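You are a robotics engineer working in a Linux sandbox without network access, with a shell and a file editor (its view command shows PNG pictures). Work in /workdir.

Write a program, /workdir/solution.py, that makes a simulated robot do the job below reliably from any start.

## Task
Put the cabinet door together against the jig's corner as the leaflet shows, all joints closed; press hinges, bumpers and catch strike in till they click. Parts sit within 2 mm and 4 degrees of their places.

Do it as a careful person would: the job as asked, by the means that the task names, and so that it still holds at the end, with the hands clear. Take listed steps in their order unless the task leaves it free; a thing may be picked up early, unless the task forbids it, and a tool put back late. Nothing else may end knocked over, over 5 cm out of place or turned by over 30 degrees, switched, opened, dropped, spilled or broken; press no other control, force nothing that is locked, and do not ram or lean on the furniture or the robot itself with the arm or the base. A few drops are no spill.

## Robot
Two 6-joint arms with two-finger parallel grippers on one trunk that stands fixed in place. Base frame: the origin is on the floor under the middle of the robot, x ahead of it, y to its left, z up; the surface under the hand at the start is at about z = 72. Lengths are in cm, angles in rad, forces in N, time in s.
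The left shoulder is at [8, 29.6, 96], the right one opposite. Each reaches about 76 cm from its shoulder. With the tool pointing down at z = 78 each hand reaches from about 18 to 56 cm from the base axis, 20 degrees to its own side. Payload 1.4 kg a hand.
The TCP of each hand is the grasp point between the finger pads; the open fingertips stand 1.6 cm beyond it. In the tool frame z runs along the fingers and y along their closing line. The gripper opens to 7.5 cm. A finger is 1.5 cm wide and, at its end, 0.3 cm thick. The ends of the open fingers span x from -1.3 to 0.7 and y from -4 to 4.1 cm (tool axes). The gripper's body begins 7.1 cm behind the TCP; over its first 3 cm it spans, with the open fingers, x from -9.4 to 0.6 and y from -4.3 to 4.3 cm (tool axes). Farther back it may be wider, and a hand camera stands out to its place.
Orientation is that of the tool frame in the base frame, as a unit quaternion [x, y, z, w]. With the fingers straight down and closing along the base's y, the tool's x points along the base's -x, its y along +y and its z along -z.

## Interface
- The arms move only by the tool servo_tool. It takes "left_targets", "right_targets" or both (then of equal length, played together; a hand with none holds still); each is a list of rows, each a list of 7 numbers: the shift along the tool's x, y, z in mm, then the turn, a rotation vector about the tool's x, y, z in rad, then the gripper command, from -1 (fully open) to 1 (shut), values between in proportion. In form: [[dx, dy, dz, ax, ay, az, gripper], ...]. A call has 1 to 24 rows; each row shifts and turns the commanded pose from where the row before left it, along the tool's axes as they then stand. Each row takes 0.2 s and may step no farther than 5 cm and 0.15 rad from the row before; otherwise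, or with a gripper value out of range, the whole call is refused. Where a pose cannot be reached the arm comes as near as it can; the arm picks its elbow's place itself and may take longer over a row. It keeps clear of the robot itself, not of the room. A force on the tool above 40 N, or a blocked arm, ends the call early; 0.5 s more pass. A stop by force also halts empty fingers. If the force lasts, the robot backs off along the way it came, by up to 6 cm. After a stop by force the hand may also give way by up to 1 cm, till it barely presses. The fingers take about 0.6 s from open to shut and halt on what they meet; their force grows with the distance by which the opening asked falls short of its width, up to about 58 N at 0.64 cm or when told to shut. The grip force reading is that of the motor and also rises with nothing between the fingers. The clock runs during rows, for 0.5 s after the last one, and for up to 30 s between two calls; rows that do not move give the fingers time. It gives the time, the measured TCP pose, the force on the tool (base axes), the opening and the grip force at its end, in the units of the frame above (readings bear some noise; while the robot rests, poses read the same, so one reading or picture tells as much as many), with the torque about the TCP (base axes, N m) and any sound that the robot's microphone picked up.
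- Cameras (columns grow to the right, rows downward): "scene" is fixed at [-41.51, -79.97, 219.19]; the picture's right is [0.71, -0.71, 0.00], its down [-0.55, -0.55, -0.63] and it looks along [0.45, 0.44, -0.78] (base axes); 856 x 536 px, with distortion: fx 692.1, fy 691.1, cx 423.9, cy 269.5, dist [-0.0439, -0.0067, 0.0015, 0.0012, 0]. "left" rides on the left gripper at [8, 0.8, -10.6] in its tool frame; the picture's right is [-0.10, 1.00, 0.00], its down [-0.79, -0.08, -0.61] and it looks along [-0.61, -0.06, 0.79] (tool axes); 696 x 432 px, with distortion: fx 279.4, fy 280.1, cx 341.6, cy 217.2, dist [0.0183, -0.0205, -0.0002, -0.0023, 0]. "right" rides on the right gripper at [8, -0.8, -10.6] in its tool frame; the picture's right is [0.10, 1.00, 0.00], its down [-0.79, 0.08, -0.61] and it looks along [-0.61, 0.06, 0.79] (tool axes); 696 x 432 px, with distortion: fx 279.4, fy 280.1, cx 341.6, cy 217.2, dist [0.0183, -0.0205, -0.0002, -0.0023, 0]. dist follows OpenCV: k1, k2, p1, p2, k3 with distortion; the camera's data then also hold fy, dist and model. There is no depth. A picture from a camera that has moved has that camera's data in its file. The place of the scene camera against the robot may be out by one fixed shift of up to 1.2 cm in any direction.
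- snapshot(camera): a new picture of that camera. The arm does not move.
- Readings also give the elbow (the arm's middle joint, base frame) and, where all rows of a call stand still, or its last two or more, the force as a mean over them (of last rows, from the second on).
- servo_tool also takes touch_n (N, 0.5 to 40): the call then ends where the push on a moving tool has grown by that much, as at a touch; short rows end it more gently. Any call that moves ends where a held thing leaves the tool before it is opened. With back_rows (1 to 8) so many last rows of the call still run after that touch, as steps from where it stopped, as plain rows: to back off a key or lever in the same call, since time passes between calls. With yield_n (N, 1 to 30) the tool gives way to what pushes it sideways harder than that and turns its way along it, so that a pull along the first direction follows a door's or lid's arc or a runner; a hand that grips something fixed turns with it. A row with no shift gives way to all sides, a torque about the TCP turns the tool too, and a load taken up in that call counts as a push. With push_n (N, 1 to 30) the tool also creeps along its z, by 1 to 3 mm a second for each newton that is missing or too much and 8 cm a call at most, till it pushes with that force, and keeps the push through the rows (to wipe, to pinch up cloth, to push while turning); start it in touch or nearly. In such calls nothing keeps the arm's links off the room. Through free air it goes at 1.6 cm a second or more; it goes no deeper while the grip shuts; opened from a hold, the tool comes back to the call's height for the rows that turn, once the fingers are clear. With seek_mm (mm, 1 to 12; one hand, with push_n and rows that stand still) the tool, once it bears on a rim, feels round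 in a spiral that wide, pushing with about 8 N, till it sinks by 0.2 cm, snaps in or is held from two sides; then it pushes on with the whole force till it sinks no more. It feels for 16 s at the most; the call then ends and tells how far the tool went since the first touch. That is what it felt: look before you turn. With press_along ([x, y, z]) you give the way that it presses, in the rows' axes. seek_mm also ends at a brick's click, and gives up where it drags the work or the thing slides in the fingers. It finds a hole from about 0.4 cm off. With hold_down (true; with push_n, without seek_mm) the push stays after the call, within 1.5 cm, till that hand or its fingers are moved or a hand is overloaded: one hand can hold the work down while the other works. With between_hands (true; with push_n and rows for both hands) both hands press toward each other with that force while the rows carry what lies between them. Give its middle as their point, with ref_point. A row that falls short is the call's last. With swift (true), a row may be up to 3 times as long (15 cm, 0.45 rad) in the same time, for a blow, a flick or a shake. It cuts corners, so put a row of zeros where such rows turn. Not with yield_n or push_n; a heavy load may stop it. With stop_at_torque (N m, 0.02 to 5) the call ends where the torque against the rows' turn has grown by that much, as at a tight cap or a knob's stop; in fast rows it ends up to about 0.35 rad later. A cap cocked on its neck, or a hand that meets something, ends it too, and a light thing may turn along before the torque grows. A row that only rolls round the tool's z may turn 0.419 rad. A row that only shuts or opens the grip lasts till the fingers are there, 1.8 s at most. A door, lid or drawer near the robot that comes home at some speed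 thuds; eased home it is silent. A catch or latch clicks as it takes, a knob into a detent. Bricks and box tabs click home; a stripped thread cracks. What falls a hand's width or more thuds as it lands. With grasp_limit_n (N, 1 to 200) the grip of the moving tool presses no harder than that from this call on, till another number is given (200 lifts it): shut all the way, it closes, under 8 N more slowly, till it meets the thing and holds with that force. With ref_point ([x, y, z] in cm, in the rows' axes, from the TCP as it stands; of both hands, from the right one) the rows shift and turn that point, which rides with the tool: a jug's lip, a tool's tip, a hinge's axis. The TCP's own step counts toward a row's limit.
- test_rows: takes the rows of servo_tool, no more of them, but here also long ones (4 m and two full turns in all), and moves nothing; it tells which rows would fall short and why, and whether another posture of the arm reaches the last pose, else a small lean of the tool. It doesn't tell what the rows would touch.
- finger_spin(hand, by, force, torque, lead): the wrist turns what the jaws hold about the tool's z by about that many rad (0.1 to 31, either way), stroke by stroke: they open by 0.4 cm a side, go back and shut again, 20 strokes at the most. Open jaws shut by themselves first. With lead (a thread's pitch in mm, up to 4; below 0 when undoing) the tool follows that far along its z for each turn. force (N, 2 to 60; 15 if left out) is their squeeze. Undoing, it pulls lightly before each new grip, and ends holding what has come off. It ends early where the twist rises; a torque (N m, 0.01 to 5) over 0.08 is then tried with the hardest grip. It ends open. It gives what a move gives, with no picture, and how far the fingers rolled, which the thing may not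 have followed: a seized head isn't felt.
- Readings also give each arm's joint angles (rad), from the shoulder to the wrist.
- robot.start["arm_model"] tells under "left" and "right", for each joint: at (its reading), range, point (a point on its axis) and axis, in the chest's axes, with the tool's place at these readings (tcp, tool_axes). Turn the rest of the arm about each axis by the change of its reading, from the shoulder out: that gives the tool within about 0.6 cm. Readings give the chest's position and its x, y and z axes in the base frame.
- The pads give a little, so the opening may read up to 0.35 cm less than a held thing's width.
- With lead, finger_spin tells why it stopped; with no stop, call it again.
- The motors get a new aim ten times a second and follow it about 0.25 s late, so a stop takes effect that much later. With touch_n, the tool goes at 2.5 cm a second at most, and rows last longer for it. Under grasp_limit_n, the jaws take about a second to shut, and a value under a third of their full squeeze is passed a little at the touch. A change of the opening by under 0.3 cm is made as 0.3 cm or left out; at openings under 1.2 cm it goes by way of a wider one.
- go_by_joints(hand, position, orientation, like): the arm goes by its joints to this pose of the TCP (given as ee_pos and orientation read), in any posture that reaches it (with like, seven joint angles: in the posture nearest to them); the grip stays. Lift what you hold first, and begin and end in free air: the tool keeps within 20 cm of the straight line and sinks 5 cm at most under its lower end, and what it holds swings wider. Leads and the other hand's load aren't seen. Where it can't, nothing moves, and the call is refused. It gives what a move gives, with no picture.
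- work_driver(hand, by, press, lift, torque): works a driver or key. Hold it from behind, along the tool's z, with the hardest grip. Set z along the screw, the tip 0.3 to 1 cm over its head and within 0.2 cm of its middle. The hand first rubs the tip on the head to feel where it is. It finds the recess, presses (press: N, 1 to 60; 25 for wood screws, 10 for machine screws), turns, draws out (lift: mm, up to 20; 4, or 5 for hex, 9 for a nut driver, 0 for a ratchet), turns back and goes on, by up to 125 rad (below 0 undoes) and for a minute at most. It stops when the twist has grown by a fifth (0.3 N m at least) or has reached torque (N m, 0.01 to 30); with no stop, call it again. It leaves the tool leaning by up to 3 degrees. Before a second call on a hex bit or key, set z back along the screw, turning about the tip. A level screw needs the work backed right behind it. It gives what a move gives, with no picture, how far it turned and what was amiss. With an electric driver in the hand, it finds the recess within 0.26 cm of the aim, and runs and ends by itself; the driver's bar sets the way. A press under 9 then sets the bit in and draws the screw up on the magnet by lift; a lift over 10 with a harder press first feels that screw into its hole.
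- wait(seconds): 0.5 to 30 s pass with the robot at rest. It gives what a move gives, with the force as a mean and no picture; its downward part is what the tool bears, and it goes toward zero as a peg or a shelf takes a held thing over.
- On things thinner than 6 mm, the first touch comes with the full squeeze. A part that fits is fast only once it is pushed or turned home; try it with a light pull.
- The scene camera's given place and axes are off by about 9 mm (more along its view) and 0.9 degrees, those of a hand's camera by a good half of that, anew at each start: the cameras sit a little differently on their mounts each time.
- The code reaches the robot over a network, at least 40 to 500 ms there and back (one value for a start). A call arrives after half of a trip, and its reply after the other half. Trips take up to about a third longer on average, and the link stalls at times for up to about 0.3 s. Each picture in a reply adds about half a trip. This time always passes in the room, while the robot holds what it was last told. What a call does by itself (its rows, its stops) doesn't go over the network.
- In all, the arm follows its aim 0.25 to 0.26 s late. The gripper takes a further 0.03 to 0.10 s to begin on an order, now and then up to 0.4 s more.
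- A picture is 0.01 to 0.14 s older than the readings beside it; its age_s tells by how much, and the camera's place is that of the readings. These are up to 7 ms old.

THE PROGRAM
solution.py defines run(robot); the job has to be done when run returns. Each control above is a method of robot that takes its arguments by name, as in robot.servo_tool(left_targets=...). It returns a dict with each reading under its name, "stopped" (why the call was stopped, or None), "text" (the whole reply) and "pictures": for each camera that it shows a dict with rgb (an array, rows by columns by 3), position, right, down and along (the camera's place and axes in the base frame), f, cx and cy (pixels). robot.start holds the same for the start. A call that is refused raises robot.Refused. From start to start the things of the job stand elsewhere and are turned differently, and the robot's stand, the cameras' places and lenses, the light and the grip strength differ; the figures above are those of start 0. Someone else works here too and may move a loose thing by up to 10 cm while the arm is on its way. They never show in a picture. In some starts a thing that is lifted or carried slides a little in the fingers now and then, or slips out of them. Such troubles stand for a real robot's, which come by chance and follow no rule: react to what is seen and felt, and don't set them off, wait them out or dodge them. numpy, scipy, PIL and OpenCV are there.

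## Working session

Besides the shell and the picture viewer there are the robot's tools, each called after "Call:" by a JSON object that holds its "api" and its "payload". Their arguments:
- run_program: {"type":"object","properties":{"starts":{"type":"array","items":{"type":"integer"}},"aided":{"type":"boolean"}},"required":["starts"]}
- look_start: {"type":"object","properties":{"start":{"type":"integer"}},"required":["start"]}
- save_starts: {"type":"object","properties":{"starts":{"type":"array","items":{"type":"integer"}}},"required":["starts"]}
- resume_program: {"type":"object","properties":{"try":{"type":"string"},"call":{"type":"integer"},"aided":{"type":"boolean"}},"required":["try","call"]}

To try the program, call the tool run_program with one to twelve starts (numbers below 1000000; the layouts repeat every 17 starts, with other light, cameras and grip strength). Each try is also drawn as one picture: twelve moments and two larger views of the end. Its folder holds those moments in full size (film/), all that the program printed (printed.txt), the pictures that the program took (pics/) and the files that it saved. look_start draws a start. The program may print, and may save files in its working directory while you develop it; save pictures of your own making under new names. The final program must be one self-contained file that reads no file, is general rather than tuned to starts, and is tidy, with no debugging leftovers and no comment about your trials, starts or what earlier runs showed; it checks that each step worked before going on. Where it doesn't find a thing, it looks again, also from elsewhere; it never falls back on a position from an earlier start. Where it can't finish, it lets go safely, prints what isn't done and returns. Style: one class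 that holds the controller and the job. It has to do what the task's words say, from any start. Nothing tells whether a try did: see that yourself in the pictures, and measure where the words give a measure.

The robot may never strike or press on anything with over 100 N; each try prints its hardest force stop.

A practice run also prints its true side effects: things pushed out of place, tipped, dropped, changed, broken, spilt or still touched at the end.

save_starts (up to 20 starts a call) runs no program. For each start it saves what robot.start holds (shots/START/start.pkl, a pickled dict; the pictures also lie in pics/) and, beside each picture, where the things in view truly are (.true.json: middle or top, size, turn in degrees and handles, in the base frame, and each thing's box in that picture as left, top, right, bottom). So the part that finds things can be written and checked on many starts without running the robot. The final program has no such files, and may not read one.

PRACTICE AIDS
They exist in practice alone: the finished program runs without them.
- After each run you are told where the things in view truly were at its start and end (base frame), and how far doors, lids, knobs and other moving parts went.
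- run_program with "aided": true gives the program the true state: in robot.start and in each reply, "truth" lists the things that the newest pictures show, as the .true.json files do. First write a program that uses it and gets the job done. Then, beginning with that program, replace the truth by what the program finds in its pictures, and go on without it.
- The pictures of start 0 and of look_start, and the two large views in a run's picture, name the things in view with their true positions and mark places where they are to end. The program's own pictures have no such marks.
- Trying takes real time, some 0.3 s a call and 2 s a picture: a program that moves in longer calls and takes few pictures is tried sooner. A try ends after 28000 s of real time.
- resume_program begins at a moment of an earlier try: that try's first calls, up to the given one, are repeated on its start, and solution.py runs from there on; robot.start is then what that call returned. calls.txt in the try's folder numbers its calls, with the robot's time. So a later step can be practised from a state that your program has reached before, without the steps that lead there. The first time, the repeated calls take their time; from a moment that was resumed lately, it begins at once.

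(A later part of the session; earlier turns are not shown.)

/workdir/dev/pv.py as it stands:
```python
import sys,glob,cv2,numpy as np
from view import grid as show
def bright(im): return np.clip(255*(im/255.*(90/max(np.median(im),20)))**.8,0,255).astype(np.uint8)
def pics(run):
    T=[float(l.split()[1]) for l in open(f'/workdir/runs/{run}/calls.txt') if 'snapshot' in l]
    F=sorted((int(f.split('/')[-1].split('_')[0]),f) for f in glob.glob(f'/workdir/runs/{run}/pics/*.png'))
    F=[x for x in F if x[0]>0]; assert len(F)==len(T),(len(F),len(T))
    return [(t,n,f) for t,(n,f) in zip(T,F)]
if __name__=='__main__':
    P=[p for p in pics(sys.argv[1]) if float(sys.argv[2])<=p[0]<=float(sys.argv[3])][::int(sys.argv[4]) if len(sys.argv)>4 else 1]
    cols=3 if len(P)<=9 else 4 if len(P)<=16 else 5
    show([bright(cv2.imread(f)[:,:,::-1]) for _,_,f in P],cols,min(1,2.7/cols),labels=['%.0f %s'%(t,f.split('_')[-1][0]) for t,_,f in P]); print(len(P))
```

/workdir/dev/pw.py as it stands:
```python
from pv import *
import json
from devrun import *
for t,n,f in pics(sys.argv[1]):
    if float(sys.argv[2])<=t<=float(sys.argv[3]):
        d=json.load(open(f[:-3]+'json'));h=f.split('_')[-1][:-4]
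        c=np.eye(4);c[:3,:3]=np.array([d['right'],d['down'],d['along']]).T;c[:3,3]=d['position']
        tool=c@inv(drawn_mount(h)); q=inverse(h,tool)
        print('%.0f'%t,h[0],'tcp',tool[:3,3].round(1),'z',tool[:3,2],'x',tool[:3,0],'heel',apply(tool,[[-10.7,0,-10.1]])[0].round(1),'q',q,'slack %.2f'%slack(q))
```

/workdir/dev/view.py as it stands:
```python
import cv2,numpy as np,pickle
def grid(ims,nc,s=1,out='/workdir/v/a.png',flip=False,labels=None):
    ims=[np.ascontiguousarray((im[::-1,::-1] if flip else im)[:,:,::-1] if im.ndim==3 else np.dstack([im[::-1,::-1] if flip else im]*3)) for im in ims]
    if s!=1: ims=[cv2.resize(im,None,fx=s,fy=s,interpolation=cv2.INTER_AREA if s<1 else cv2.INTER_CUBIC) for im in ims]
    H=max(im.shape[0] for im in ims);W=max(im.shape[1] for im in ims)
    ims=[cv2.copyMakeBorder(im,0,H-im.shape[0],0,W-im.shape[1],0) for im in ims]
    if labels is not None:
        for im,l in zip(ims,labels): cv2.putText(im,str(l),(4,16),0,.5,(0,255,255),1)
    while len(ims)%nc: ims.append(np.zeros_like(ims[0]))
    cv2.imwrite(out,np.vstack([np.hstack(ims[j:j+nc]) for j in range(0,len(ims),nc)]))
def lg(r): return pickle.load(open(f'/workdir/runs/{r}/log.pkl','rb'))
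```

Call:
{"api": "run_program", "payload": {"starts": [170,171,172,173,174,175,176,177,178,179], "aided": false}}

```text
start 170: the program ran to its end; ended at 1981 s after 1121 calls; force stops 0; side effects: none; picture: runs/050_start170/film.png
truly, at the start (base frame, cm): hinge stile middle [38.8, 39.2, 72.9], turned 3.0 degrees; catch stile middle [31.6, 28.3, 72.9], turned 0.0 degrees; door rail middle [28.1, 50.5, 72.9], turned -85.0 degrees; door rail middle [45.5, 49.9, 72.9], turned -103.0 degrees; door plank middle [28.6, -12.9, 73.2], turned -4.0 degrees; door plank middle [30.5, -19.7, 73.2], turned 0.0 degrees; door plank middle [31.7, -27.5, 73.2], turned 4.0 degrees; cup hinge middle [29.8, -36.6, 73.1], turned -143.0 degrees; cup hinge middle [61.8, -20.2, 73.1], turned 139.0 degrees; press-in bumper middle [47.2, -26.2, 72.7], turned 37.0 degrees; catch strike middle [50.4, -36.7, 72.9], turned -87.0 degrees; press-in bumper middle [46.3, -13.3, 72.7], turned 46.0 degrees; cabinet leg middle [45.2, -46.2, 75.7], turned -90.0 degrees; leg socket middle [36.5, -48.5, 74.0], turned -82.0 degrees; cabinet leg middle [45.2, -52.6, 75.7], turned -90.0 degrees; cabinet leg middle [45.2, -39.8, 75.7], turned -90.0 degrees
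truly, at the end (base frame, cm): hinge stile middle [44.0, 10.0, 73.5], turned -90.0 degrees; catch stile middle [26.5, 10.0, 73.5], turned -90.0 degrees; door rail middle [35.2, 21.5, 73.5], turned -90.0 degrees; door rail middle [35.2, -1.6, 73.5], turned 90.0 degrees; door plank middle [30.9, 10.1, 73.5], turned 90.0 degrees; door plank middle [35.4, 10.1, 73.5], turned 90.0 degrees; door plank middle [39.8, 10.0, 73.5], turned 90.0 degrees; cup hinge middle [44.5, 18.0, 77.3], turned -90.0 degrees; cup hinge middle [44.5, 2.0, 77.3], turned -90.0 degrees; press-in bumper middle [25.5, 21.5, 74.6], turned 51.0 degrees; catch strike middle [25.5, 10.0, 74.5], turned 158.0 degrees; press-in bumper middle [25.5, -1.5, 74.6], turned -61.0 degrees; leg socket middle [27.5, -48.5, 74.0], turned -97.0 degrees; leg socket middle [27.5, -57.5, 74.0], turned -85.0 degrees; leg socket middle [36.5, -48.5, 74.0], turned -82.0 degrees; leg socket middle [36.5, -57.5, 74.0], turned -93.0 degrees
The door is together, and its hardware has clicked in.

start 171: the program ran to its end; ended at 2326 s after 1375 calls; force stops 0; side effects: none; picture: runs/050_start171/film.png
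truly, at the start (base frame, cm): hinge stile middle [51.3, 36.0, 72.9], turned -2.0 degrees; catch stile middle [42.4, 25.1, 72.9], turned 1.0 degrees; door rail middle [35.6, 44.1, 72.9], turned -91.0 degrees; door rail middle [57.5, 45.2, 72.9], turned -79.0 degrees; door plank middle [40.5, -17.2, 73.2], turned 0.0 degrees; door plank middle [40.5, -24.7, 73.2], turned 0.0 degrees; door plank middle [37.6, -36.1, 72.8], turned -1.0 degrees; cup hinge middle [53.7, -20.7, 75.9], turned -89.0 degrees; cup hinge middle [54.9, -33.8, 73.1], turned -153.0 degrees; press-in bumper middle [51.3, 1.4, 73.3], turned 81.0 degrees; catch strike middle [72.1, -31.2, 72.9], turned -58.0 degrees; press-in bumper middle [49.6, -44.6, 72.7], turned 82.0 degrees; leg socket middle [37.5, -53.5, 74.0], turned -97.0 degrees; leg socket middle [46.5, -53.5, 74.0], turned -82.0 degrees; leg socket middle [37.5, -62.5, 74.0], turned -85.0 degrees; cabinet leg middle [55.2, -44.8, 75.7], turned -90.0 degrees
truly, at the end (base frame, cm): hinge stile middle [54.0, 5.0, 73.5], turned -90.0 degrees; catch stile middle [36.5, 5.0, 73.5], turned -90.0 degrees; door rail middle [45.2, 16.5, 73.5], turned -90.0 degrees; door rail middle [45.2, -6.6, 73.5], turned 90.0 degrees; door plank middle [45.4, 5.1, 73.5], turned 90.0 degrees; door plank middle [49.8, 5.0, 73.5], turned 90.0 degrees; door plank middle [40.9, 5.0, 73.5], turned 90.0 degrees; cup hinge middle [54.5, 13.0, 77.3], turned -89.0 degrees; cup hinge middle [54.5, -3.0, 77.3], turned -90.0 degrees; press-in bumper middle [35.5, 16.5, 74.6], turned -46.0 degrees; catch strike middle [35.5, 5.0, 74.5], turned 12.0 degrees; press-in bumper middle [35.5, -6.5, 74.6], turned -133.0 degrees; leg socket middle [37.5, -53.5, 74.0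], turned -97.0 degrees; leg socket middle [37.5, -62.5, 74.0], turned -85.0 degrees; leg socket middle [46.5, -53.5, 74.0], turned -82.0 degrees; leg socket middle [46.5, -62.5, 74.0], turned -93.0 degrees
After 1050 s a step has failed: the rail doesn't go home.
After 1783 s a step has failed: the bumper has slipped out.
The door is together, and its hardware has clicked in.

start 172: the program ran to its end; ended at 1363 s after 779 calls; force stops 0; side effects: none; picture: runs/050_start172/film.png
truly, at the start (base frame, cm): hinge stile middle [42.9, 35.7, 72.9], turned 2.0 degrees; catch stile middle [43.4, 27.8, 72.9], turned -1.0 degrees; door rail middle [35.1, 45.3, 72.9], turned -87.0 degrees; door rail middle [65.5, 42.3, 72.9], turned -124.0 degrees; door plank middle [38.8, -16.7, 73.2], turned 6.0 degrees; door plank middle [38.3, -24.7, 73.2], turned -2.0 degrees; door plank middle [41.3, -31.6, 73.2], turned 0.0 degrees; cup hinge middle [56.0, -22.8, 73.1], turned -28.0 degrees; cup hinge middle [46.8, -39.9, 73.1], turned -79.0 degrees; press-in bumper middle [73.9, -20.6, 72.7], turned 70.0 degrees; catch strike middle [54.2, 2.8, 73.5], turned -102.0 degrees; press-in bumper middle [49.9, -8.3, 73.3], turned -131.0 degrees; leg socket middle [37.5, -53.5, 74.0], turned -97.0 degrees; leg socket middle [46.5, -53.5, 74.0], turned -82.0 degrees; leg socket middle [37.5, -62.5, 74.0], turned -85.0 degrees; leg socket middle [46.5, -62.5, 74.0], turned -93.0 degrees
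truly, at the end (base frame, cm): hinge stile middle [53.9, 5.0, 73.5], turned -90.0 degrees; catch stile middle [29.1, 4.8, 73.4], turned -105.0 degrees; door rail middle [45.2, 16.5, 73.5], turned -90.0 degrees; door rail middle [44.6, -7.1, 73.5], turned 91.0 degrees; door plank middle [49.8, 5.1, 73.5], turned 90.0 degrees; door plank middle [44.8, 5.1, 73.5], turned 91.0 degrees; door plank middle [36.3, 4.6, 72.9], turned 80.0 degrees; cup hinge middle [56.0, -22.8, 73.1], turned -28.0 degrees; cup hinge middle [35.7, 1.1, 74.5], turned -85.0 degrees; press-in bumper middle [73.9, -20.6, 72.7], turned 70.0 degrees; catch strike middle [33.1, -36.4, 72.9], turned -17.0 degrees; press-in bumper middle [37.7, -36.5, 72.7], turned 150.0 degrees; leg socket middle [37.5, -53.5, 74.0], turned -97.0 degrees; leg socket middle [37.5, -62.5, 74.0], turned -85.0 degrees; leg socket middle [46.5, -53.5, 74.0], turned -82.0 degrees; leg socket middle [46.5, -62.5, 74.0], turned -93.0 degrees
After 1203 s a step has failed: the left hand doesn't get where it is sent.
After 1230 s a step has failed: the left hand doesn't get where it is sent.
After 1251 s a step has failed: the left hand doesn't get where it is sent.
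After 1273 s a step has failed: the left hand doesn't get where it is sent.
After 1302 s a step has failed: the left hand doesn't get where it is sent.
After 1323 s a step has failed: the left hand doesn't get where it is sent.
Not done: the left hand doesn't get where it is sent. Still to be fitted: hinge, hinge, bumper, bumper, catch strike.

start 173: the program ran to its end; ended at 2473 s after 1410 calls; force stops 0; side effects: none; picture: runs/050_start173/film.png
truly, at the start (base frame, cm): hinge stile middle [52.5, 35.6, 72.9], turned 2.0 degrees; catch stile middle [47.9, 26.5, 72.9], turned 3.0 degrees; door rail middle [43.9, 45.6, 72.9], turned -95.0 degrees; door rail middle [63.2, 44.6, 72.9], turned -104.0 degrees; door plank middle [52.4, -17.3, 73.2], turned -4.0 degrees; door plank middle [47.7, -24.5, 73.2], turned 1.0 degrees; door plank middle [44.1, -31.8, 73.2], turned -1.0 degrees; cup hinge middle [75.8, -37.7, 73.1], turned -41.0 degrees; cup hinge middle [50.2, -40.2, 73.1], turned -87.0 degrees; press-in bumper middle [47.6, -3.1, 73.3], turned 150.0 degrees; catch strike middle [74.0, -23.3, 72.9], turned -67.0 degrees; press-in bumper middle [59.4, -35.9, 72.7], turned 161.0 degrees; leg socket middle [42.5, -53.5, 74.0], turned -97.0 degrees; leg socket middle [42.5, -62.5, 74.0], turned -85.0 degrees; leg socket middle [51.5, -53.5, 74.0], turned -82.0 degrees; cabinet leg middle [60.2, -44.8, 75.7], turned -90.0 degrees
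truly, at the end (base frame, cm): hinge stile middle [59.0, 5.0, 73.5], turned -90.0 degrees; catch stile middle [41.5, 5.0, 73.5], turned -90.0 degrees; door rail middle [50.2, 16.5, 73.5], turned -90.0 degrees; door rail middle [50.2, -6.7, 73.5], turned 90.0 degrees; door plank middle [54.7, 5.0, 73.5], turned 90.0 degrees; door plank middle [45.8, 5.1, 73.5], turned 90.0 degrees; door plank middle [50.2, 5.1, 73.5], turned 90.0 degrees; cup hinge middle [59.5, -3.0, 77.3], turned -90.0 degrees; cup hinge middle [59.5, 13.0, 77.3], turned -91.0 degrees; press-in bumper middle [40.5, 16.5, 74.6], turned 33.0 degrees; catch strike middle [40.5, 5.0, 74.5], turned 2.0 degrees; press-in bumper middle [40.5, -6.5, 74.6], turned -65.0 degrees; leg socket middle [42.5, -53.5, 74.0], turned -97.0 degrees; leg socket middle [42.5, -62.5, 74.0], turned -85.0 degrees; leg socket middle [51.5, -53.5, 74.0], turned -82.0 degrees; leg socket middle [51.5, -62.5, 74.0], turned -93.0 degrees
The door is together, and its hardware has clicked in.

start 174: the program ran to its end; ended at 1940 s after 1165 calls; force stops 0; side effects: none; picture: runs/050_start174/film.png
truly, at the start (base frame, cm): hinge stile middle [43.1, 30.7, 72.9], turned 2.0 degrees; catch stile middle [38.0, 22.1, 72.9], turned -2.0 degrees; door rail middle [33.3, 40.7, 72.9], turned -83.0 degrees; door rail middle [52.1, 40.5, 72.9], turned 106.0 degrees; door plank middle [34.8, -21.8, 73.2], turned -1.0 degrees; door plank middle [44.2, -30.1, 73.0], turned -2.0 degrees; door plank middle [34.7, -36.8, 73.2], turned 0.0 degrees; cup hinge middle [59.1, -43.4, 73.1], turned -97.0 degrees; cup hinge middle [34.6, -45.8, 73.1], turned 81.0 degrees; press-in bumper middle [68.4, -24.5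, 72.7], turned -149.0 degrees; catch strike middle [42.0, -16.1, 73.5], turned -56.0 degrees; press-in bumper middle [34.8, -9.0, 73.3], turned 141.0 degrees; door leaflet middle [63.4, 2.5, 85.3], turned -90.0 degrees
truly, at the end (base frame, cm): hinge stile middle [49.0, 0.0, 73.5], turned -90.0 degrees; catch stile middle [31.5, 0.0, 73.5], turned -90.0 degrees; door rail middle [40.2, 11.5, 73.5], turned -90.0 degrees; door rail middle [40.2, -11.7, 73.5], turned 90.0 degrees; door plank middle [35.8, 0.1, 73.5], turned 90.0 degrees; door plank middle [44.7, 0.1, 73.5], turned 90.0 degrees; door plank middle [40.2, 0.0, 73.5], turned 90.0 degrees; cup hinge middle [49.5, 8.0, 77.3], turned -90.0 degrees; cup hinge middle [49.5, -8.0, 77.3], turned -90.0 degrees; press-in bumper middle [30.5, -11.5, 74.6], turned -132.0 degrees; catch strike middle [30.5, 0.0, 74.5], turned -22.0 degrees; press-in bumper middle [30.5, 11.5, 74.6], turned 81.0 degrees; leg socket middle [32.5, -58.5, 74.0], turned -97.0 degrees; leg socket middle [41.5, -58.5, 74.0], turned -82.0 degrees; leg socket middle [32.5, -67.5, 74.0], turned -85.0 degrees; cabinet leg middle [50.2, -49.8, 75.7], turned -90.0 degrees
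After 1614 s a step has failed: no hand can bear down on the bumper.
The door is together, and its hardware has clicked in.

start 175: the program ran to its end; ended at 1936 s after 1083 calls; force stops 0; side effects: none; picture: runs/050_start175/film.png
truly, at the start (base frame, cm): hinge stile middle [34.5, 45.0, 72.9], turned 0.0 degrees; catch stile middle [31.2, 36.0, 72.9], turned 177.0 degrees; door rail middle [31.5, 55.8, 72.9], turned -94.0 degrees; door rail middle [50.1, 54.7, 72.9], turned 79.0 degrees; door plank middle [29.8, -7.5, 73.2], turned 4.0 degrees; door plank middle [31.9, -15.3, 73.2], turned -4.0 degrees; door plank middle [32.9, -24.9, 73.2], turned 2.0 degrees; cup hinge middle [52.6, -30.9, 73.1], turned -86.0 degrees; cup hinge middle [56.7, -16.1, 73.1], turned -161.0 degrees; press-in bumper middle [40.5, 12.1, 73.3], turned -69.0 degrees; catch strike middle [24.3, -34.4, 72.9], turned 96.0 degrees; press-in bumper middle [47.0, -16.0, 72.7], turned 165.0 degrees; cabinet leg middle [45.2, -34.8, 75.7], turned -90.0 degrees; cabinet leg middle [45.2, -41.2, 75.7], turned -90.0 degrees; leg socket middle [36.5, -43.5, 74.0], turned -82.0 degrees; cabinet leg middle [45.2, -47.6, 75.7], turned -90.0 degrees
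truly, at the end (base frame, cm): hinge stile middle [44.0, 15.0, 73.5], turned -90.0 degrees; catch stile middle [26.5, 15.0, 73.5], turned -90.0 degrees; door rail middle [35.2, 26.5, 73.5], turned -90.0 degrees; door rail middle [35.2, 3.5, 73.5], turned 90.0 degrees; door plank middle [35.3, 15.1, 73.5], turned -90.0 degrees; door plank middle [30.8, 15.1, 73.5], turned -90.0 degrees; door plank middle [39.8, 15.0, 73.5], turned 90.0 degrees; cup hinge middle [44.5, 23.0, 77.3], turned -91.0 degrees; cup hinge middle [44.5, 7.0, 77.3], turned -90.0 degrees; press-in bumper middle [25.5, 26.5, 74.6], turned 47.0 degrees; catch strike middle [25.5, 15.0, 74.5], turned 4.0 degrees; press-in bumper middle [25.5, 3.5, 74.6], turned -67.0 degrees; leg socket middle [27.5, -52.5, 74.0], turned -85.0 degrees; leg socket middle [27.5, -43.5, 74.0], turned -97.0 degrees; leg socket middle [36.5, -52.5, 74.0], turned -93.0 degrees; leg socket middle [36.5, -43.5, 74.0], turned -82.0 degrees
The door is together, and its hardware has clicked in.

start 176: the program ran to its end; ended at 2422 s after 1236 calls; force stops 0; side effects: none; picture: runs/050_start176/film.png
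truly, at the start (base frame, cm): hinge stile middle [31.1, 29.3, 72.9], turned -179.0 degrees; catch stile middle [32.2, 19.9, 72.9], turned 3.0 degrees; door rail middle [31.8, 37.9, 72.9], turned -85.0 degrees; door rail middle [53.0, 33.6, 72.9], turned -26.0 degrees; door plank middle [31.7, -22.1, 73.2], turned 7.0 degrees; door plank middle [30.0, -30.8, 73.2], turned -1.0 degrees; door plank middle [31.8, -39.5, 73.2], turned 9.0 degrees; cup hinge middle [60.3, -46.0, 73.1], turned 62.0 degrees; cup hinge middle [53.6, -43.4, 73.1], turned 157.0 degrees; press-in bumper middle [46.5, -37.9, 72.7], turned -100.0 degrees; catch strike middle [28.3, -2.2, 73.5], turned -2.0 degrees; press-in bumper middle [58.5, -22.0, 72.7], turned -6.0 degrees; door leaflet middle [58.4, 2.5, 85.3], turned -90.0 degrees; cabinet leg middle [45.2, -49.8, 75.7], turned -90.0 degrees; cabinet leg middle [45.2, -56.2, 75.7], turned -90.0 degrees; leg socket middle [36.5, -58.5, 74.0], turned -82.0 degrees
truly, at the end (base frame, cm): hinge stile middle [44.0, 0.0, 73.5], turned -90.0 degrees; catch stile middle [26.5, 0.0, 73.5], turned -90.0 degrees; door rail middle [35.2, 11.5, 73.5], turned -90.0 degrees; door rail middle [35.2, -11.5, 73.5], turned 90.0 degrees; door plank middle [30.8, 0.0, 73.5], turned 90.0 degrees; door plank middle [35.2, 0.1, 73.5], turned 90.0 degrees; door plank middle [39.7, 0.1, 73.5], turned 90.0 degrees; cup hinge middle [44.5, -8.0, 77.3], turned -90.0 degrees; cup hinge middle [44.5, 8.0, 77.3], turned -90.0 degrees; press-in bumper middle [25.5, -11.5, 74.6], turned 61.0 degrees; catch strike middle [25.5, 0.0, 74.5], turned -19.0 degrees; press-in bumper middle [25.5, 11.5, 74.6], turned 104.0 degrees; leg socket middle [27.5, -58.5, 74.0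], turned -97.0 degrees; leg socket middle [36.5, -58.5, 74.0], turned -82.0 degrees; cabinet leg middle [45.2, -49.8, 75.7], turned -90.0 degrees; cabinet leg middle [45.2, -56.2, 75.7], turned -90.0 degrees
After 1803 s a step has failed: the hand meets something on its way down to the bumper.
After 1839 s a step has failed: the hand meets something on its way down to the bumper.
The door is together, and its hardware has clicked in.

start 177: the program ran to its end; ended at 2262 s after 1225 calls; force stops 1, the hardest at 40 N; side effects: none; picture: runs/050_start177/film.png
truly, at the start (base frame, cm): hinge stile middle [40.6, 30.8, 72.9], turned -1.0 degrees; catch stile middle [37.5, 21.2, 72.9], turned -179.0 degrees; door rail middle [30.2, 39.6, 72.9], turned -101.0 degrees; door rail middle [54.0, 41.6, 72.9], turned -90.0 degrees; door plank middle [34.0, -21.6, 73.2], turned 4.0 degrees; door plank middle [35.8, -28.9, 73.2], turned 4.0 degrees; door plank middle [33.3, -36.6, 73.2], turned -4.0 degrees; cup hinge middle [52.1, -35.3, 73.1], turned 18.0 degrees; cup hinge middle [59.2, -45.1, 73.1], turned 178.0 degrees; press-in bumper middle [38.7, -44.2, 72.7], turned -24.0 degrees; catch strike middle [51.4, -28.1, 72.9], turned -115.0 degrees; press-in bumper middle [65.3, -31.5, 72.7], turned -179.0 degrees; leg socket middle [32.5, -58.5, 74.0], turned -97.0 degrees; leg socket middle [41.5, -58.5, 74.0], turned -82.0 degrees; leg socket middle [32.5, -67.5, 74.0], turned -85.0 degrees; cabinet leg middle [50.2, -49.8, 75.7], turned -90.0 degrees
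truly, at the end (base frame, cm): hinge stile middle [49.0, 0.0, 73.5], turned -90.0 degrees; catch stile middle [31.5, 0.0, 73.5], turned -90.0 degrees; door rail middle [40.2, 11.5, 73.5], turned -90.0 degrees; door rail middle [40.2, -11.6, 73.5], turned 90.0 degrees; door plank middle [40.3, 0.1, 73.5], turned 90.0 degrees; door plank middle [35.8, 0.1, 73.5], turned 90.0 degrees; door plank middle [44.7, 0.1, 73.5], turned 90.0 degrees; cup hinge middle [49.5, 8.0, 77.3], turned -90.0 degrees; cup hinge middle [49.5, -8.0, 77.3], turned -90.0 degrees; press-in bumper middle [30.5, 11.5, 74.6], turned 102.0 degrees; catch strike middle [30.5, 0.0, 74.5], turned 118.0 degrees; press-in bumper middle [30.5, -11.5, 74.6], turned -72.0 degrees; leg socket middle [32.5, -58.5, 74.0], turned -97.0 degrees; leg socket middle [41.5, -58.5, 74.0], turned -82.0 degrees; leg socket middle [32.5, -67.5, 74.0], turned -85.0 degrees; leg socket middle [41.5, -67.5, 74.0], turned -93.0 degrees
After 1394 s a step has failed: the fingers don't get round the hinge.
After 2140 s a step has failed: the bumper has slipped out.
The door is together, and its hardware has clicked in.

start 178: the program ran to its end; ended at 1961 s after 1091 calls; force stops 0; side effects: none; picture: runs/050_start178/film.png
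truly, at the start (base frame, cm): hinge stile middle [42.2, 44.6, 72.9], turned 0.0 degrees; catch stile middle [36.5, 36.5, 72.9], turned -176.0 degrees; door rail middle [34.2, 54.7, 72.9], turned -93.0 degrees; door rail middle [50.2, 53.4, 72.9], turned -99.0 degrees; door plank middle [35.4, -7.4, 73.2], turned 7.0 degrees; door plank middle [36.2, -15.8, 73.2], turned 2.0 degrees; door plank middle [33.9, -24.5, 73.2], turned 1.0 degrees; cup hinge middle [28.9, -33.0, 73.1], turned 158.0 degrees; cup hinge middle [62.9, -22.5, 73.7], turned -109.0 degrees; press-in bumper middle [50.3, -17.3, 72.7], turned -133.0 degrees; catch strike middle [43.3, 12.2, 73.5], turned 123.0 degrees; press-in bumper middle [64.2, -12.2, 72.7], turned 43.0 degrees; leg socket middle [41.5, -43.5, 74.0], turned -82.0 degrees; leg socket middle [32.5, -43.5, 74.0], turned -97.0 degrees; cabinet leg middle [50.2, -41.2, 75.7], turned -90.0 degrees; cabinet leg middle [50.2, -47.6, 75.7], turned -90.0 degrees
truly, at the end (base frame, cm): hinge stile middle [49.0, 15.0, 73.5], turned -90.0 degrees; catch stile middle [31.5, 15.0, 73.5], turned -90.0 degrees; door rail middle [40.2, 26.5, 73.5], turned -90.0 degrees; door rail middle [40.2, 3.4, 73.5], turned 90.0 degrees; door plank middle [44.8, 15.1, 73.5], turned -90.0 degrees; door plank middle [35.9, 15.1, 73.5], turned 90.0 degrees; door plank middle [40.3, 15.1, 73.5], turned 90.0 degrees; cup hinge middle [49.5, 7.0, 77.3], turned -90.0 degrees; cup hinge middle [49.5, 23.0, 77.3], turned -89.0 degrees; press-in bumper middle [30.5, 3.5, 74.6], turned -103.0 degrees; catch strike middle [30.5, 15.0, 74.5], turned 46.0 degrees; press-in bumper middle [30.5, 26.5, 74.6], turned 102.0 degrees; leg socket middle [32.5, -52.5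, 74.0], turned -85.0 degrees; leg socket middle [32.5, -43.5, 74.0], turned -97.0 degrees; leg socket middle [41.5, -52.5, 74.0], turned -93.0 degrees; leg socket middle [41.5, -43.5, 74.0], turned -82.0 degrees
The door is together, and its hardware has clicked in.

start 179: the program ran to its end; ended at 2060 s after 1162 calls; force stops 0; side effects: none; picture: runs/050_start179/film.png
truly, at the start (base frame, cm): hinge stile middle [40.8, 43.7, 72.9], turned 1.0 degrees; catch stile middle [37.7, 35.6, 72.9], turned -2.0 degrees; door rail middle [33.8, 55.5, 72.9], turned -98.0 degrees; door rail middle [64.4, 51.9, 72.9], turned -78.0 degrees; door plank middle [34.4, -7.0, 73.2], turned -2.0 degrees; door plank middle [37.7, -14.6, 73.2], turned 3.0 degrees; door plank middle [36.4, -21.6, 73.2], turned -3.0 degrees; cup hinge middle [39.7, -31.4, 73.1], turned 96.0 degrees; cup hinge middle [62.6, -27.7, 73.1], turned -107.0 degrees; press-in bumper middle [47.7, 17.8, 73.3], turned -167.0 degrees; catch strike middle [67.3, -20.1, 72.9], turned -62.0 degrees; press-in bumper middle [68.1, -15.2, 72.7], turned -122.0 degrees; door leaflet middle [63.4, 17.5, 85.3], turned -90.0 degrees
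truly, at the end (base frame, cm): hinge stile middle [49.0, 15.0, 73.5], turned -90.0 degrees; catch stile middle [31.5, 15.0, 73.5], turned -90.0 degrees; door rail middle [40.2, 26.4, 73.5], turned -90.0 degrees; door rail middle [40.2, 3.4, 73.5], turned 90.0 degrees; door plank middle [35.8, 15.0, 73.5], turned -90.0 degrees; door plank middle [44.7, 14.9, 73.5], turned 90.0 degrees; door plank middle [40.3, 14.9, 73.5], turned 90.0 degrees; cup hinge middle [49.5, 7.0, 77.3], turned -90.0 degrees; cup hinge middle [49.5, 23.0, 77.3], turned -90.0 degrees; press-in bumper middle [30.5, 26.5, 74.6], turned 105.0 degrees; catch strike middle [30.5, 15.0, 74.5], turned 14.0 degrees; press-in bumper middle [30.5, 3.5, 74.6], turned 19.0 degrees; leg socket middle [32.5, -52.5, 74.0], turned -85.0 degrees; leg socket middle [32.5, -43.5, 74.0], turned -97.0 degrees; leg socket middle [41.5, -52.5, 74.0], turned -93.0 degrees; leg socket middle [41.5, -43.5, 74.0], turned -82.0 degrees
After 1737 s a step has failed: the hand meets something on its way down to the bumper.
After 1770 s a step has failed: the hand meets something on its way down to the bumper.
The door is together, and its hardware has clicked in.
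```

```bash
cd /workdir/dev; python3 pw.py 050_start172 1060 1363 | cut -c1-200; awk '$2>1120 && $2<1260' ../runs/050_start172/calls.txt | awk '{printf "%s:%s:%s ", $1, $2, substr($4,1,4)}'; python3 pv.py 050_start172 1080 1363 1
```

```text
1066 r tcp [33.8 -9.9 78.9] z [-0.02  0.31 -0.95] x [-0.97 -0.25 -0.06] heel [ 44.3 -10.3  89.2] q [0.46 0.55 1.96 0.51 1.28 0.22] slack 1.03
1088 r tcp [32.   5.6 79.4] z [ 0.28  0.56 -0.78] x [ 0.03 -0.82 -0.57] heel [28.9  8.7 93.4] q [ 0.95  0.51  2.12 -0.15  1.48 -0.52] slack 0.94
1095 r tcp [38.3  1.9 85.2] z [-0.13  0.38 -0.92] x [-0.94  0.23  0.23] heel [49.7 -4.4 92. ] q [0.57 0.8  1.31 0.93 1.17 0.87] slack 0.61
1100 r tcp [42.5 -0.1 83.1] z [-0.46  0.49 -0.75] x [-0.01  0.84  0.55] heel [ 47.2 -14.   84.8] q [0.39 1.12 0.99 1.34 0.9  1.7 ] slack 0.19
1116 r tcp [ 44.2 -40.8  79.5] z [ 0.74  0.13 -0.66] x [-0.65 -0.14 -0.75] heel [ 43.7 -40.6  94.2] q [-0.41  0.4   2.39 -0.41  1.15 -0.44] slack 0.66
1129 r tcp [ 44.  -40.8  78.5] z [ 0.73  0.14 -0.67] x [-0.66 -0.14 -0.74] heel [ 43.7 -40.8  93.2] q [-0.41  0.44  2.39 -0.42  1.13 -0.45] slack 0.66
1138 r tcp [42.8 -7.9 83.5] z [-0.38  0.78 -0.49] x [-0.29  0.4   0.87] heel [ 49.8 -20.   79.2] q [0.16 1.17 1.14 1.31 0.58 0.94] slack 0.23
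1165 l tcp [43.3 -6.9 85.7] z [ 0.11 -0.26 -0.96] x [-0.48  0.83 -0.28] heel [ 47.4 -13.2  98.4] q [ 0.77  1.07  0.7   1.11  1.46 -0.27] slack 0.04
1176 l tcp [42.7 -6.2 84.2] z [ 0.1  -0.25 -0.96] x [-0.49  0.83 -0.26] heel [ 47.  -12.6  96.8] q [ 0.76  1.03  0.82  1.05  1.46 -0.27] slack 0.16
656:1120.3:serv 657:1121.6:serv 658:1123.8:serv 659:1125.2:serv 660:1127.4:serv 661:1128.5:wait 662:1128.6:snap 663:1134.4:serv 664:1136.6:serv 665:1137.7:wait 666:1137.8:snap 667:1139.4:serv 668:1140.6:serv 669:1141.8:serv 670:1143.0:serv 671:1144.2:serv 672:1146.2:serv 673:1147.4:serv 674:1148.8:serv 675:1151.0:serv 676:1152.8:serv 677:1157.2:serv 678:1162.7:serv 679:1163.8:serv 680:1164.8:wait 681:1165.0:snap 682:1167.0:serv 683:1168.2:serv 684:1170.4:serv 685:1172.0:serv 686:1174.2:serv 687:1175.3:wait 688:1175.5:snap 689:1179.2:serv 690:1180.3:wait 691:1181.2:go_b 692:1187.0:serv 693:1192.4:serv 694:1194.8:serv 695:1195.9:wait 696:1196.8:go_b 697:1201.4:serv 698:1202.5:wait 699:1203.4:go_b 700:1204.6:serv 701:1206.8:serv 702:1210.3:serv 703:1211.4:wait 704:1212.3:go_b 705:1218.1:serv 706:1221.3:serv 707:1222.4:wait 708:1223.3:go_b 709:1227.6:serv 710:1228.7:wait 711:1229.5:go_b 712:1230.7:serv 713:1232.9:serv 714:1235.5:serv 715:1236.6:wait 716:1237.4:go_b 717:1243.2:serv 718:1244.0:serv 719:1245.1:wait 720:1245.9:go_b 721:1249.1:serv 722:1250.2:wait 723:1251.0:go_b 724:1252.3:serv 725:1254.5:serv 726:1257.0:serv 727:1258.1:wait 728:1259.0:go_b 8
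```

View /workdir/runs/050_start172/film.png

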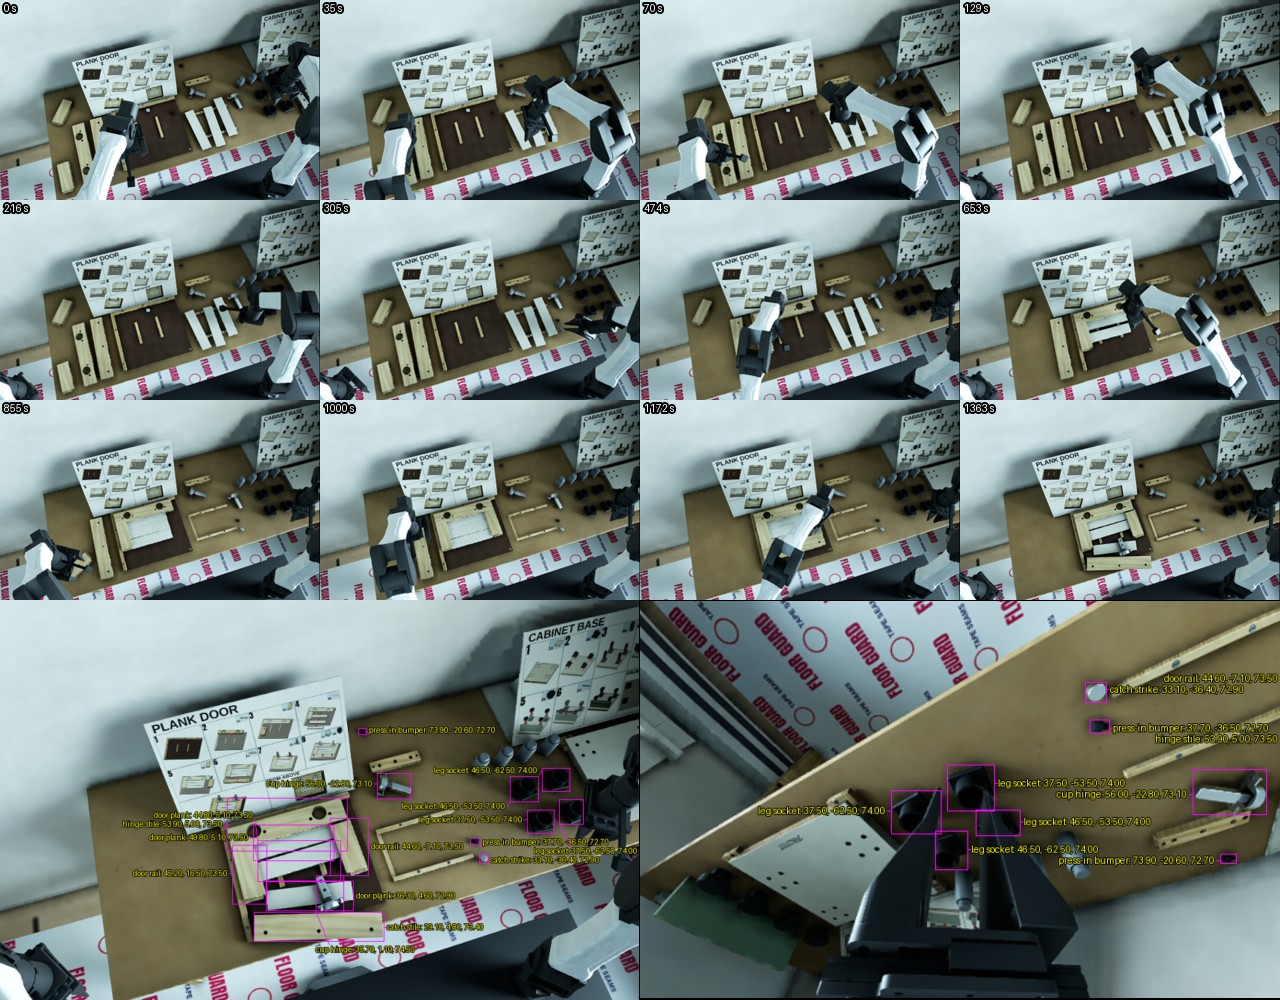

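View /workdir/v/a.png

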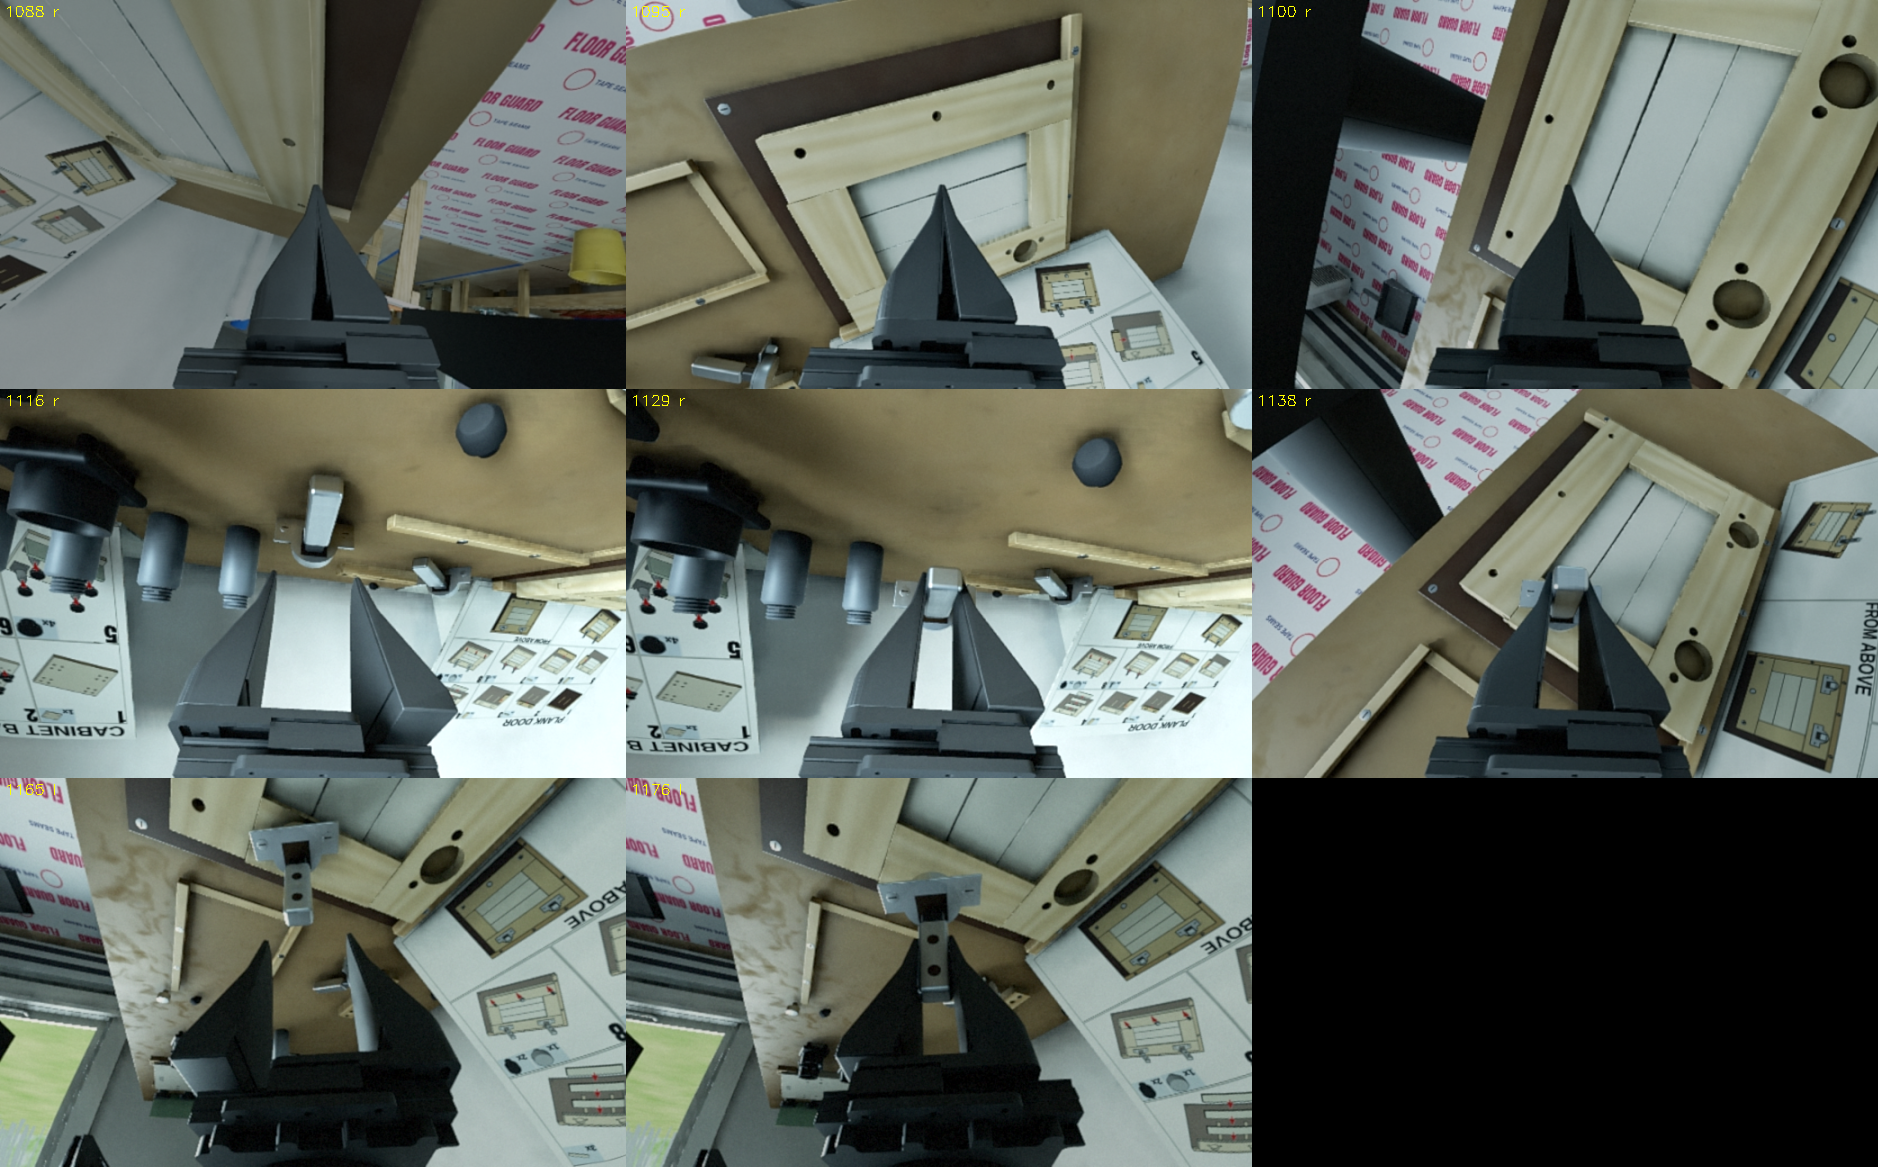

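View /workdir/runs/050_start172/film/10_1172s.png

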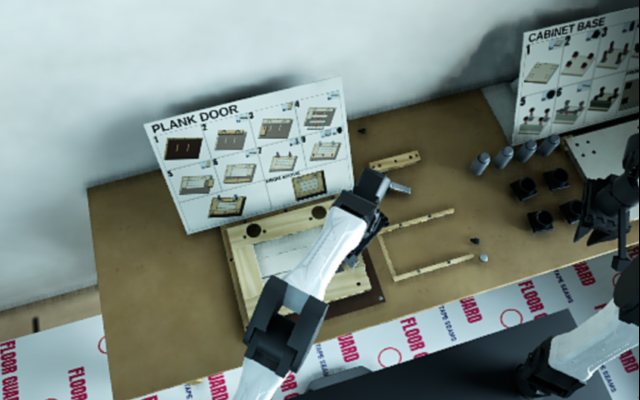

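```bash
cd /workdir/runs; for d in 04[0-8]_start*; do s=${d##*start}; if [ $((s%17)) = 2 ]; then echo == $d; grep -E 'plan hinge [lr]|OFF|FAILED|in hand' $d/printed.txt | awk '/plan hinge/{f=1} f' | head -12 | cut -c1-200; fi; done; grep -h -B2 -A2 'OFF' 04[5-8]_start*/printed.txt | cut -c1-160 | head -60; ls -la --time-style=full-iso 050_start17*/printed.txt | awk '{print $7,$9}'
```

```text
== 041_start70
== 043_start104
== 044_start104
== 045_start121
[1179] plan hinge r 20.9 = 4.9+1.0+1.4+13.6 stage [-14.  -25.5   3.1] 1.0 z [ 0.68  0.11 -0.73] [-0.43  0.75 -0.5 ] cam -0.7 0.9 w 1.7 2.8 
[1179] plan hinge r 44.6 = 4.8+2.2+4.7+32.9 stage [-19.   11.3   1.3] -0.3 z [ 0.29  0.51 -0.81] [ 0.3   0.53 -0.79] cam -0.6 -0.6 w 1.7 1.1 
[1179] plan hinge r 20.9 = 4.9+1.0+1.4+13.6 stage [-14.  -25.5   3.1] 1.0 z [ 0.68  0.11 -0.73] [-0.43  0.75 -0.5 ] cam -0.7 0.9 w 1.7 2.8 
[1206]  in hand False 1.71 [1.01 0.   4.76]
[1216]  in hand False 1.71 [1.01 0.   4.76]
[1230] plan hinge l 5.5 = 2.2+1.0+2.2+0.0 GOAL [-2.2 -6.   1.9] 1.0 z [ 0.13 -0.23 -0.97] [ 0.26  0.   -0.97] cam -0.3 -0.3 w 1.7 2.8 
[1255]  in hand True 1.71 [ 0.25 -0.01  4.71]
[1261]  in hand False 1.71 [ 0.25 -0.01  4.71]
[1296] plan hinge r 24.7 = 5.9+2.3+1.8+14.8 stage [-16.5 -48.5   0.6] 1.0 z [ 0.34  0.6  -0.73] [-0.   -0.87 -0.5 ] cam -0.7 0.9 w 1.7 1.1 
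[1324]  in hand False 1.71 [ 1.4  -0.    6.04]
[1335]  in hand True 1.71 [ 1.38 -0.    6.14]
[1348] plan hinge r 6.6 = 2.5+1.0+3.1+0.0 GOAL [ -2.2 -22.    1.9] 1.0 z [-0.    0.38 -0.92] [ 0.38  0.   -0.92] cam -0.4 -0.4 w 1.7 2.8 
== 048_start155
[1179] plan hinge r 21.0 = 5.0+1.0+1.4+13.6 stage [-14.  -25.5   3.1] 1.0 z [ 0.68  0.12 -0.72] [-0.43  0.75 -0.5 ] cam -0.7 0.9 w 1.7 2.8 
[1179] plan hinge r 45.3 = 1.5+1.0+1.5+41.3 stage [ -1.5 -39.3   1.3] -0.3 z [ 0.01 -0.02 -1.  ] [ 0.  0. -1.] cam 0.0 -0.0 w 1.7 2.8 
[1179] plan hinge r 21.0 = 5.0+1.0+1.4+13.6 stage [-14.  -25.5   3.1] 1.0 z [ 0.68  0.12 -0.72] [-0.43  0.75 -0.5 ] cam -0.7 0.9 w 1.7 2.8 
[1208]  in hand 1.71 [0.88 0.   4.84]
[1217]  in hand 1.71 [ 0.88 -0.    4.84]
[1230] plan hinge l 5.5 = 2.3+1.0+2.2+0.0 GOAL [-2.2 -6.   1.9] 1.0 z [ 0.13 -0.22 -0.97] [ 0.26  0.   -0.97] cam -0.3 -0.3 w 1.7 2.8 
[1256]  in hand 1.71 [0.3 0.  4.7]
[1261]  in hand 1.71 [0.3 0.  4.7]
[1298] plan hinge r 24.9 = 6.0+2.3+1.8+14.8 stage [-16.5 -48.5   0.6] 1.0 z [ 0.34  0.61 -0.72] [-0.   -0.87 -0.5 ] cam -0.7 0.9 w 1.7 1.1 
[1333]  in hand 1.71 [1.4  0.   6.08]
[1343]  in hand 1.71 [1.41 0.02 6.14]
[1357] plan hinge r 6.6 = 2.5+1.0+3.1+0.0 GOAL [ -2.2 -22.    1.9] 1.0 z [-0.    0.38 -0.92] [ 0.38  0.   -0.92] cam -0.4 -0.4 w 1.7 2.8 
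[2081]   fit bumper 0.02 0.13 [-0.02  0.25 -0.   -0.    0.    0.01] [-25.77 -16.94   2.24]
[2086] FAILED RuntimeError("the fingers don't get round the bumper")
[2099] OFF [-0.53 -1.04 -0.97 -0.04  0.02 -0.  ] True
[2113] again bumper 0.24 [-25.69 -17.     2.12]
[2113] find bumper 0.84 [-25.75 -17.03   0.65] [ 0.26 -0.96  0.  ]
--
[1086]  push catch stile [0. 1. 0.] right cost 5.1 tool [ 0.    0.26 -0.97] [-1.  0. -0.] aside 0 travel 1.06
[1115]  pushed [-0.24  1.95  1.45  0.1   0.01  0.01]
[1123] OFF [-0.77  0.06 -1.33 -0.02  0.01  0.02] True
[1131]   anchor 0.93 [ 0.06  0.04  0.09 -0.23  0.42 -0.08]
[1131]   anchor 0.76 [ 0.12  0.06  0.02  0.01  0.48 -0.  ]
20:48:55.420172521 050_start170/printed.txt
21:02:45.440192391 050_start171/printed.txt
20:27:29.960287395 050_start172/printed.txt
21:06:17.664182861 050_start173/printed.txt
20:48:39.292230391 050_start174/printed.txt
20:49:13.132228871 050_start175/printed.txt
21:04:54.228186608 050_start176/printed.txt
21:00:25.336198683 050_start177/printed.txt
20:47:43.876232880 050_start178/printed.txt
20:52:36.636219732 050_start179/printed.txt
```

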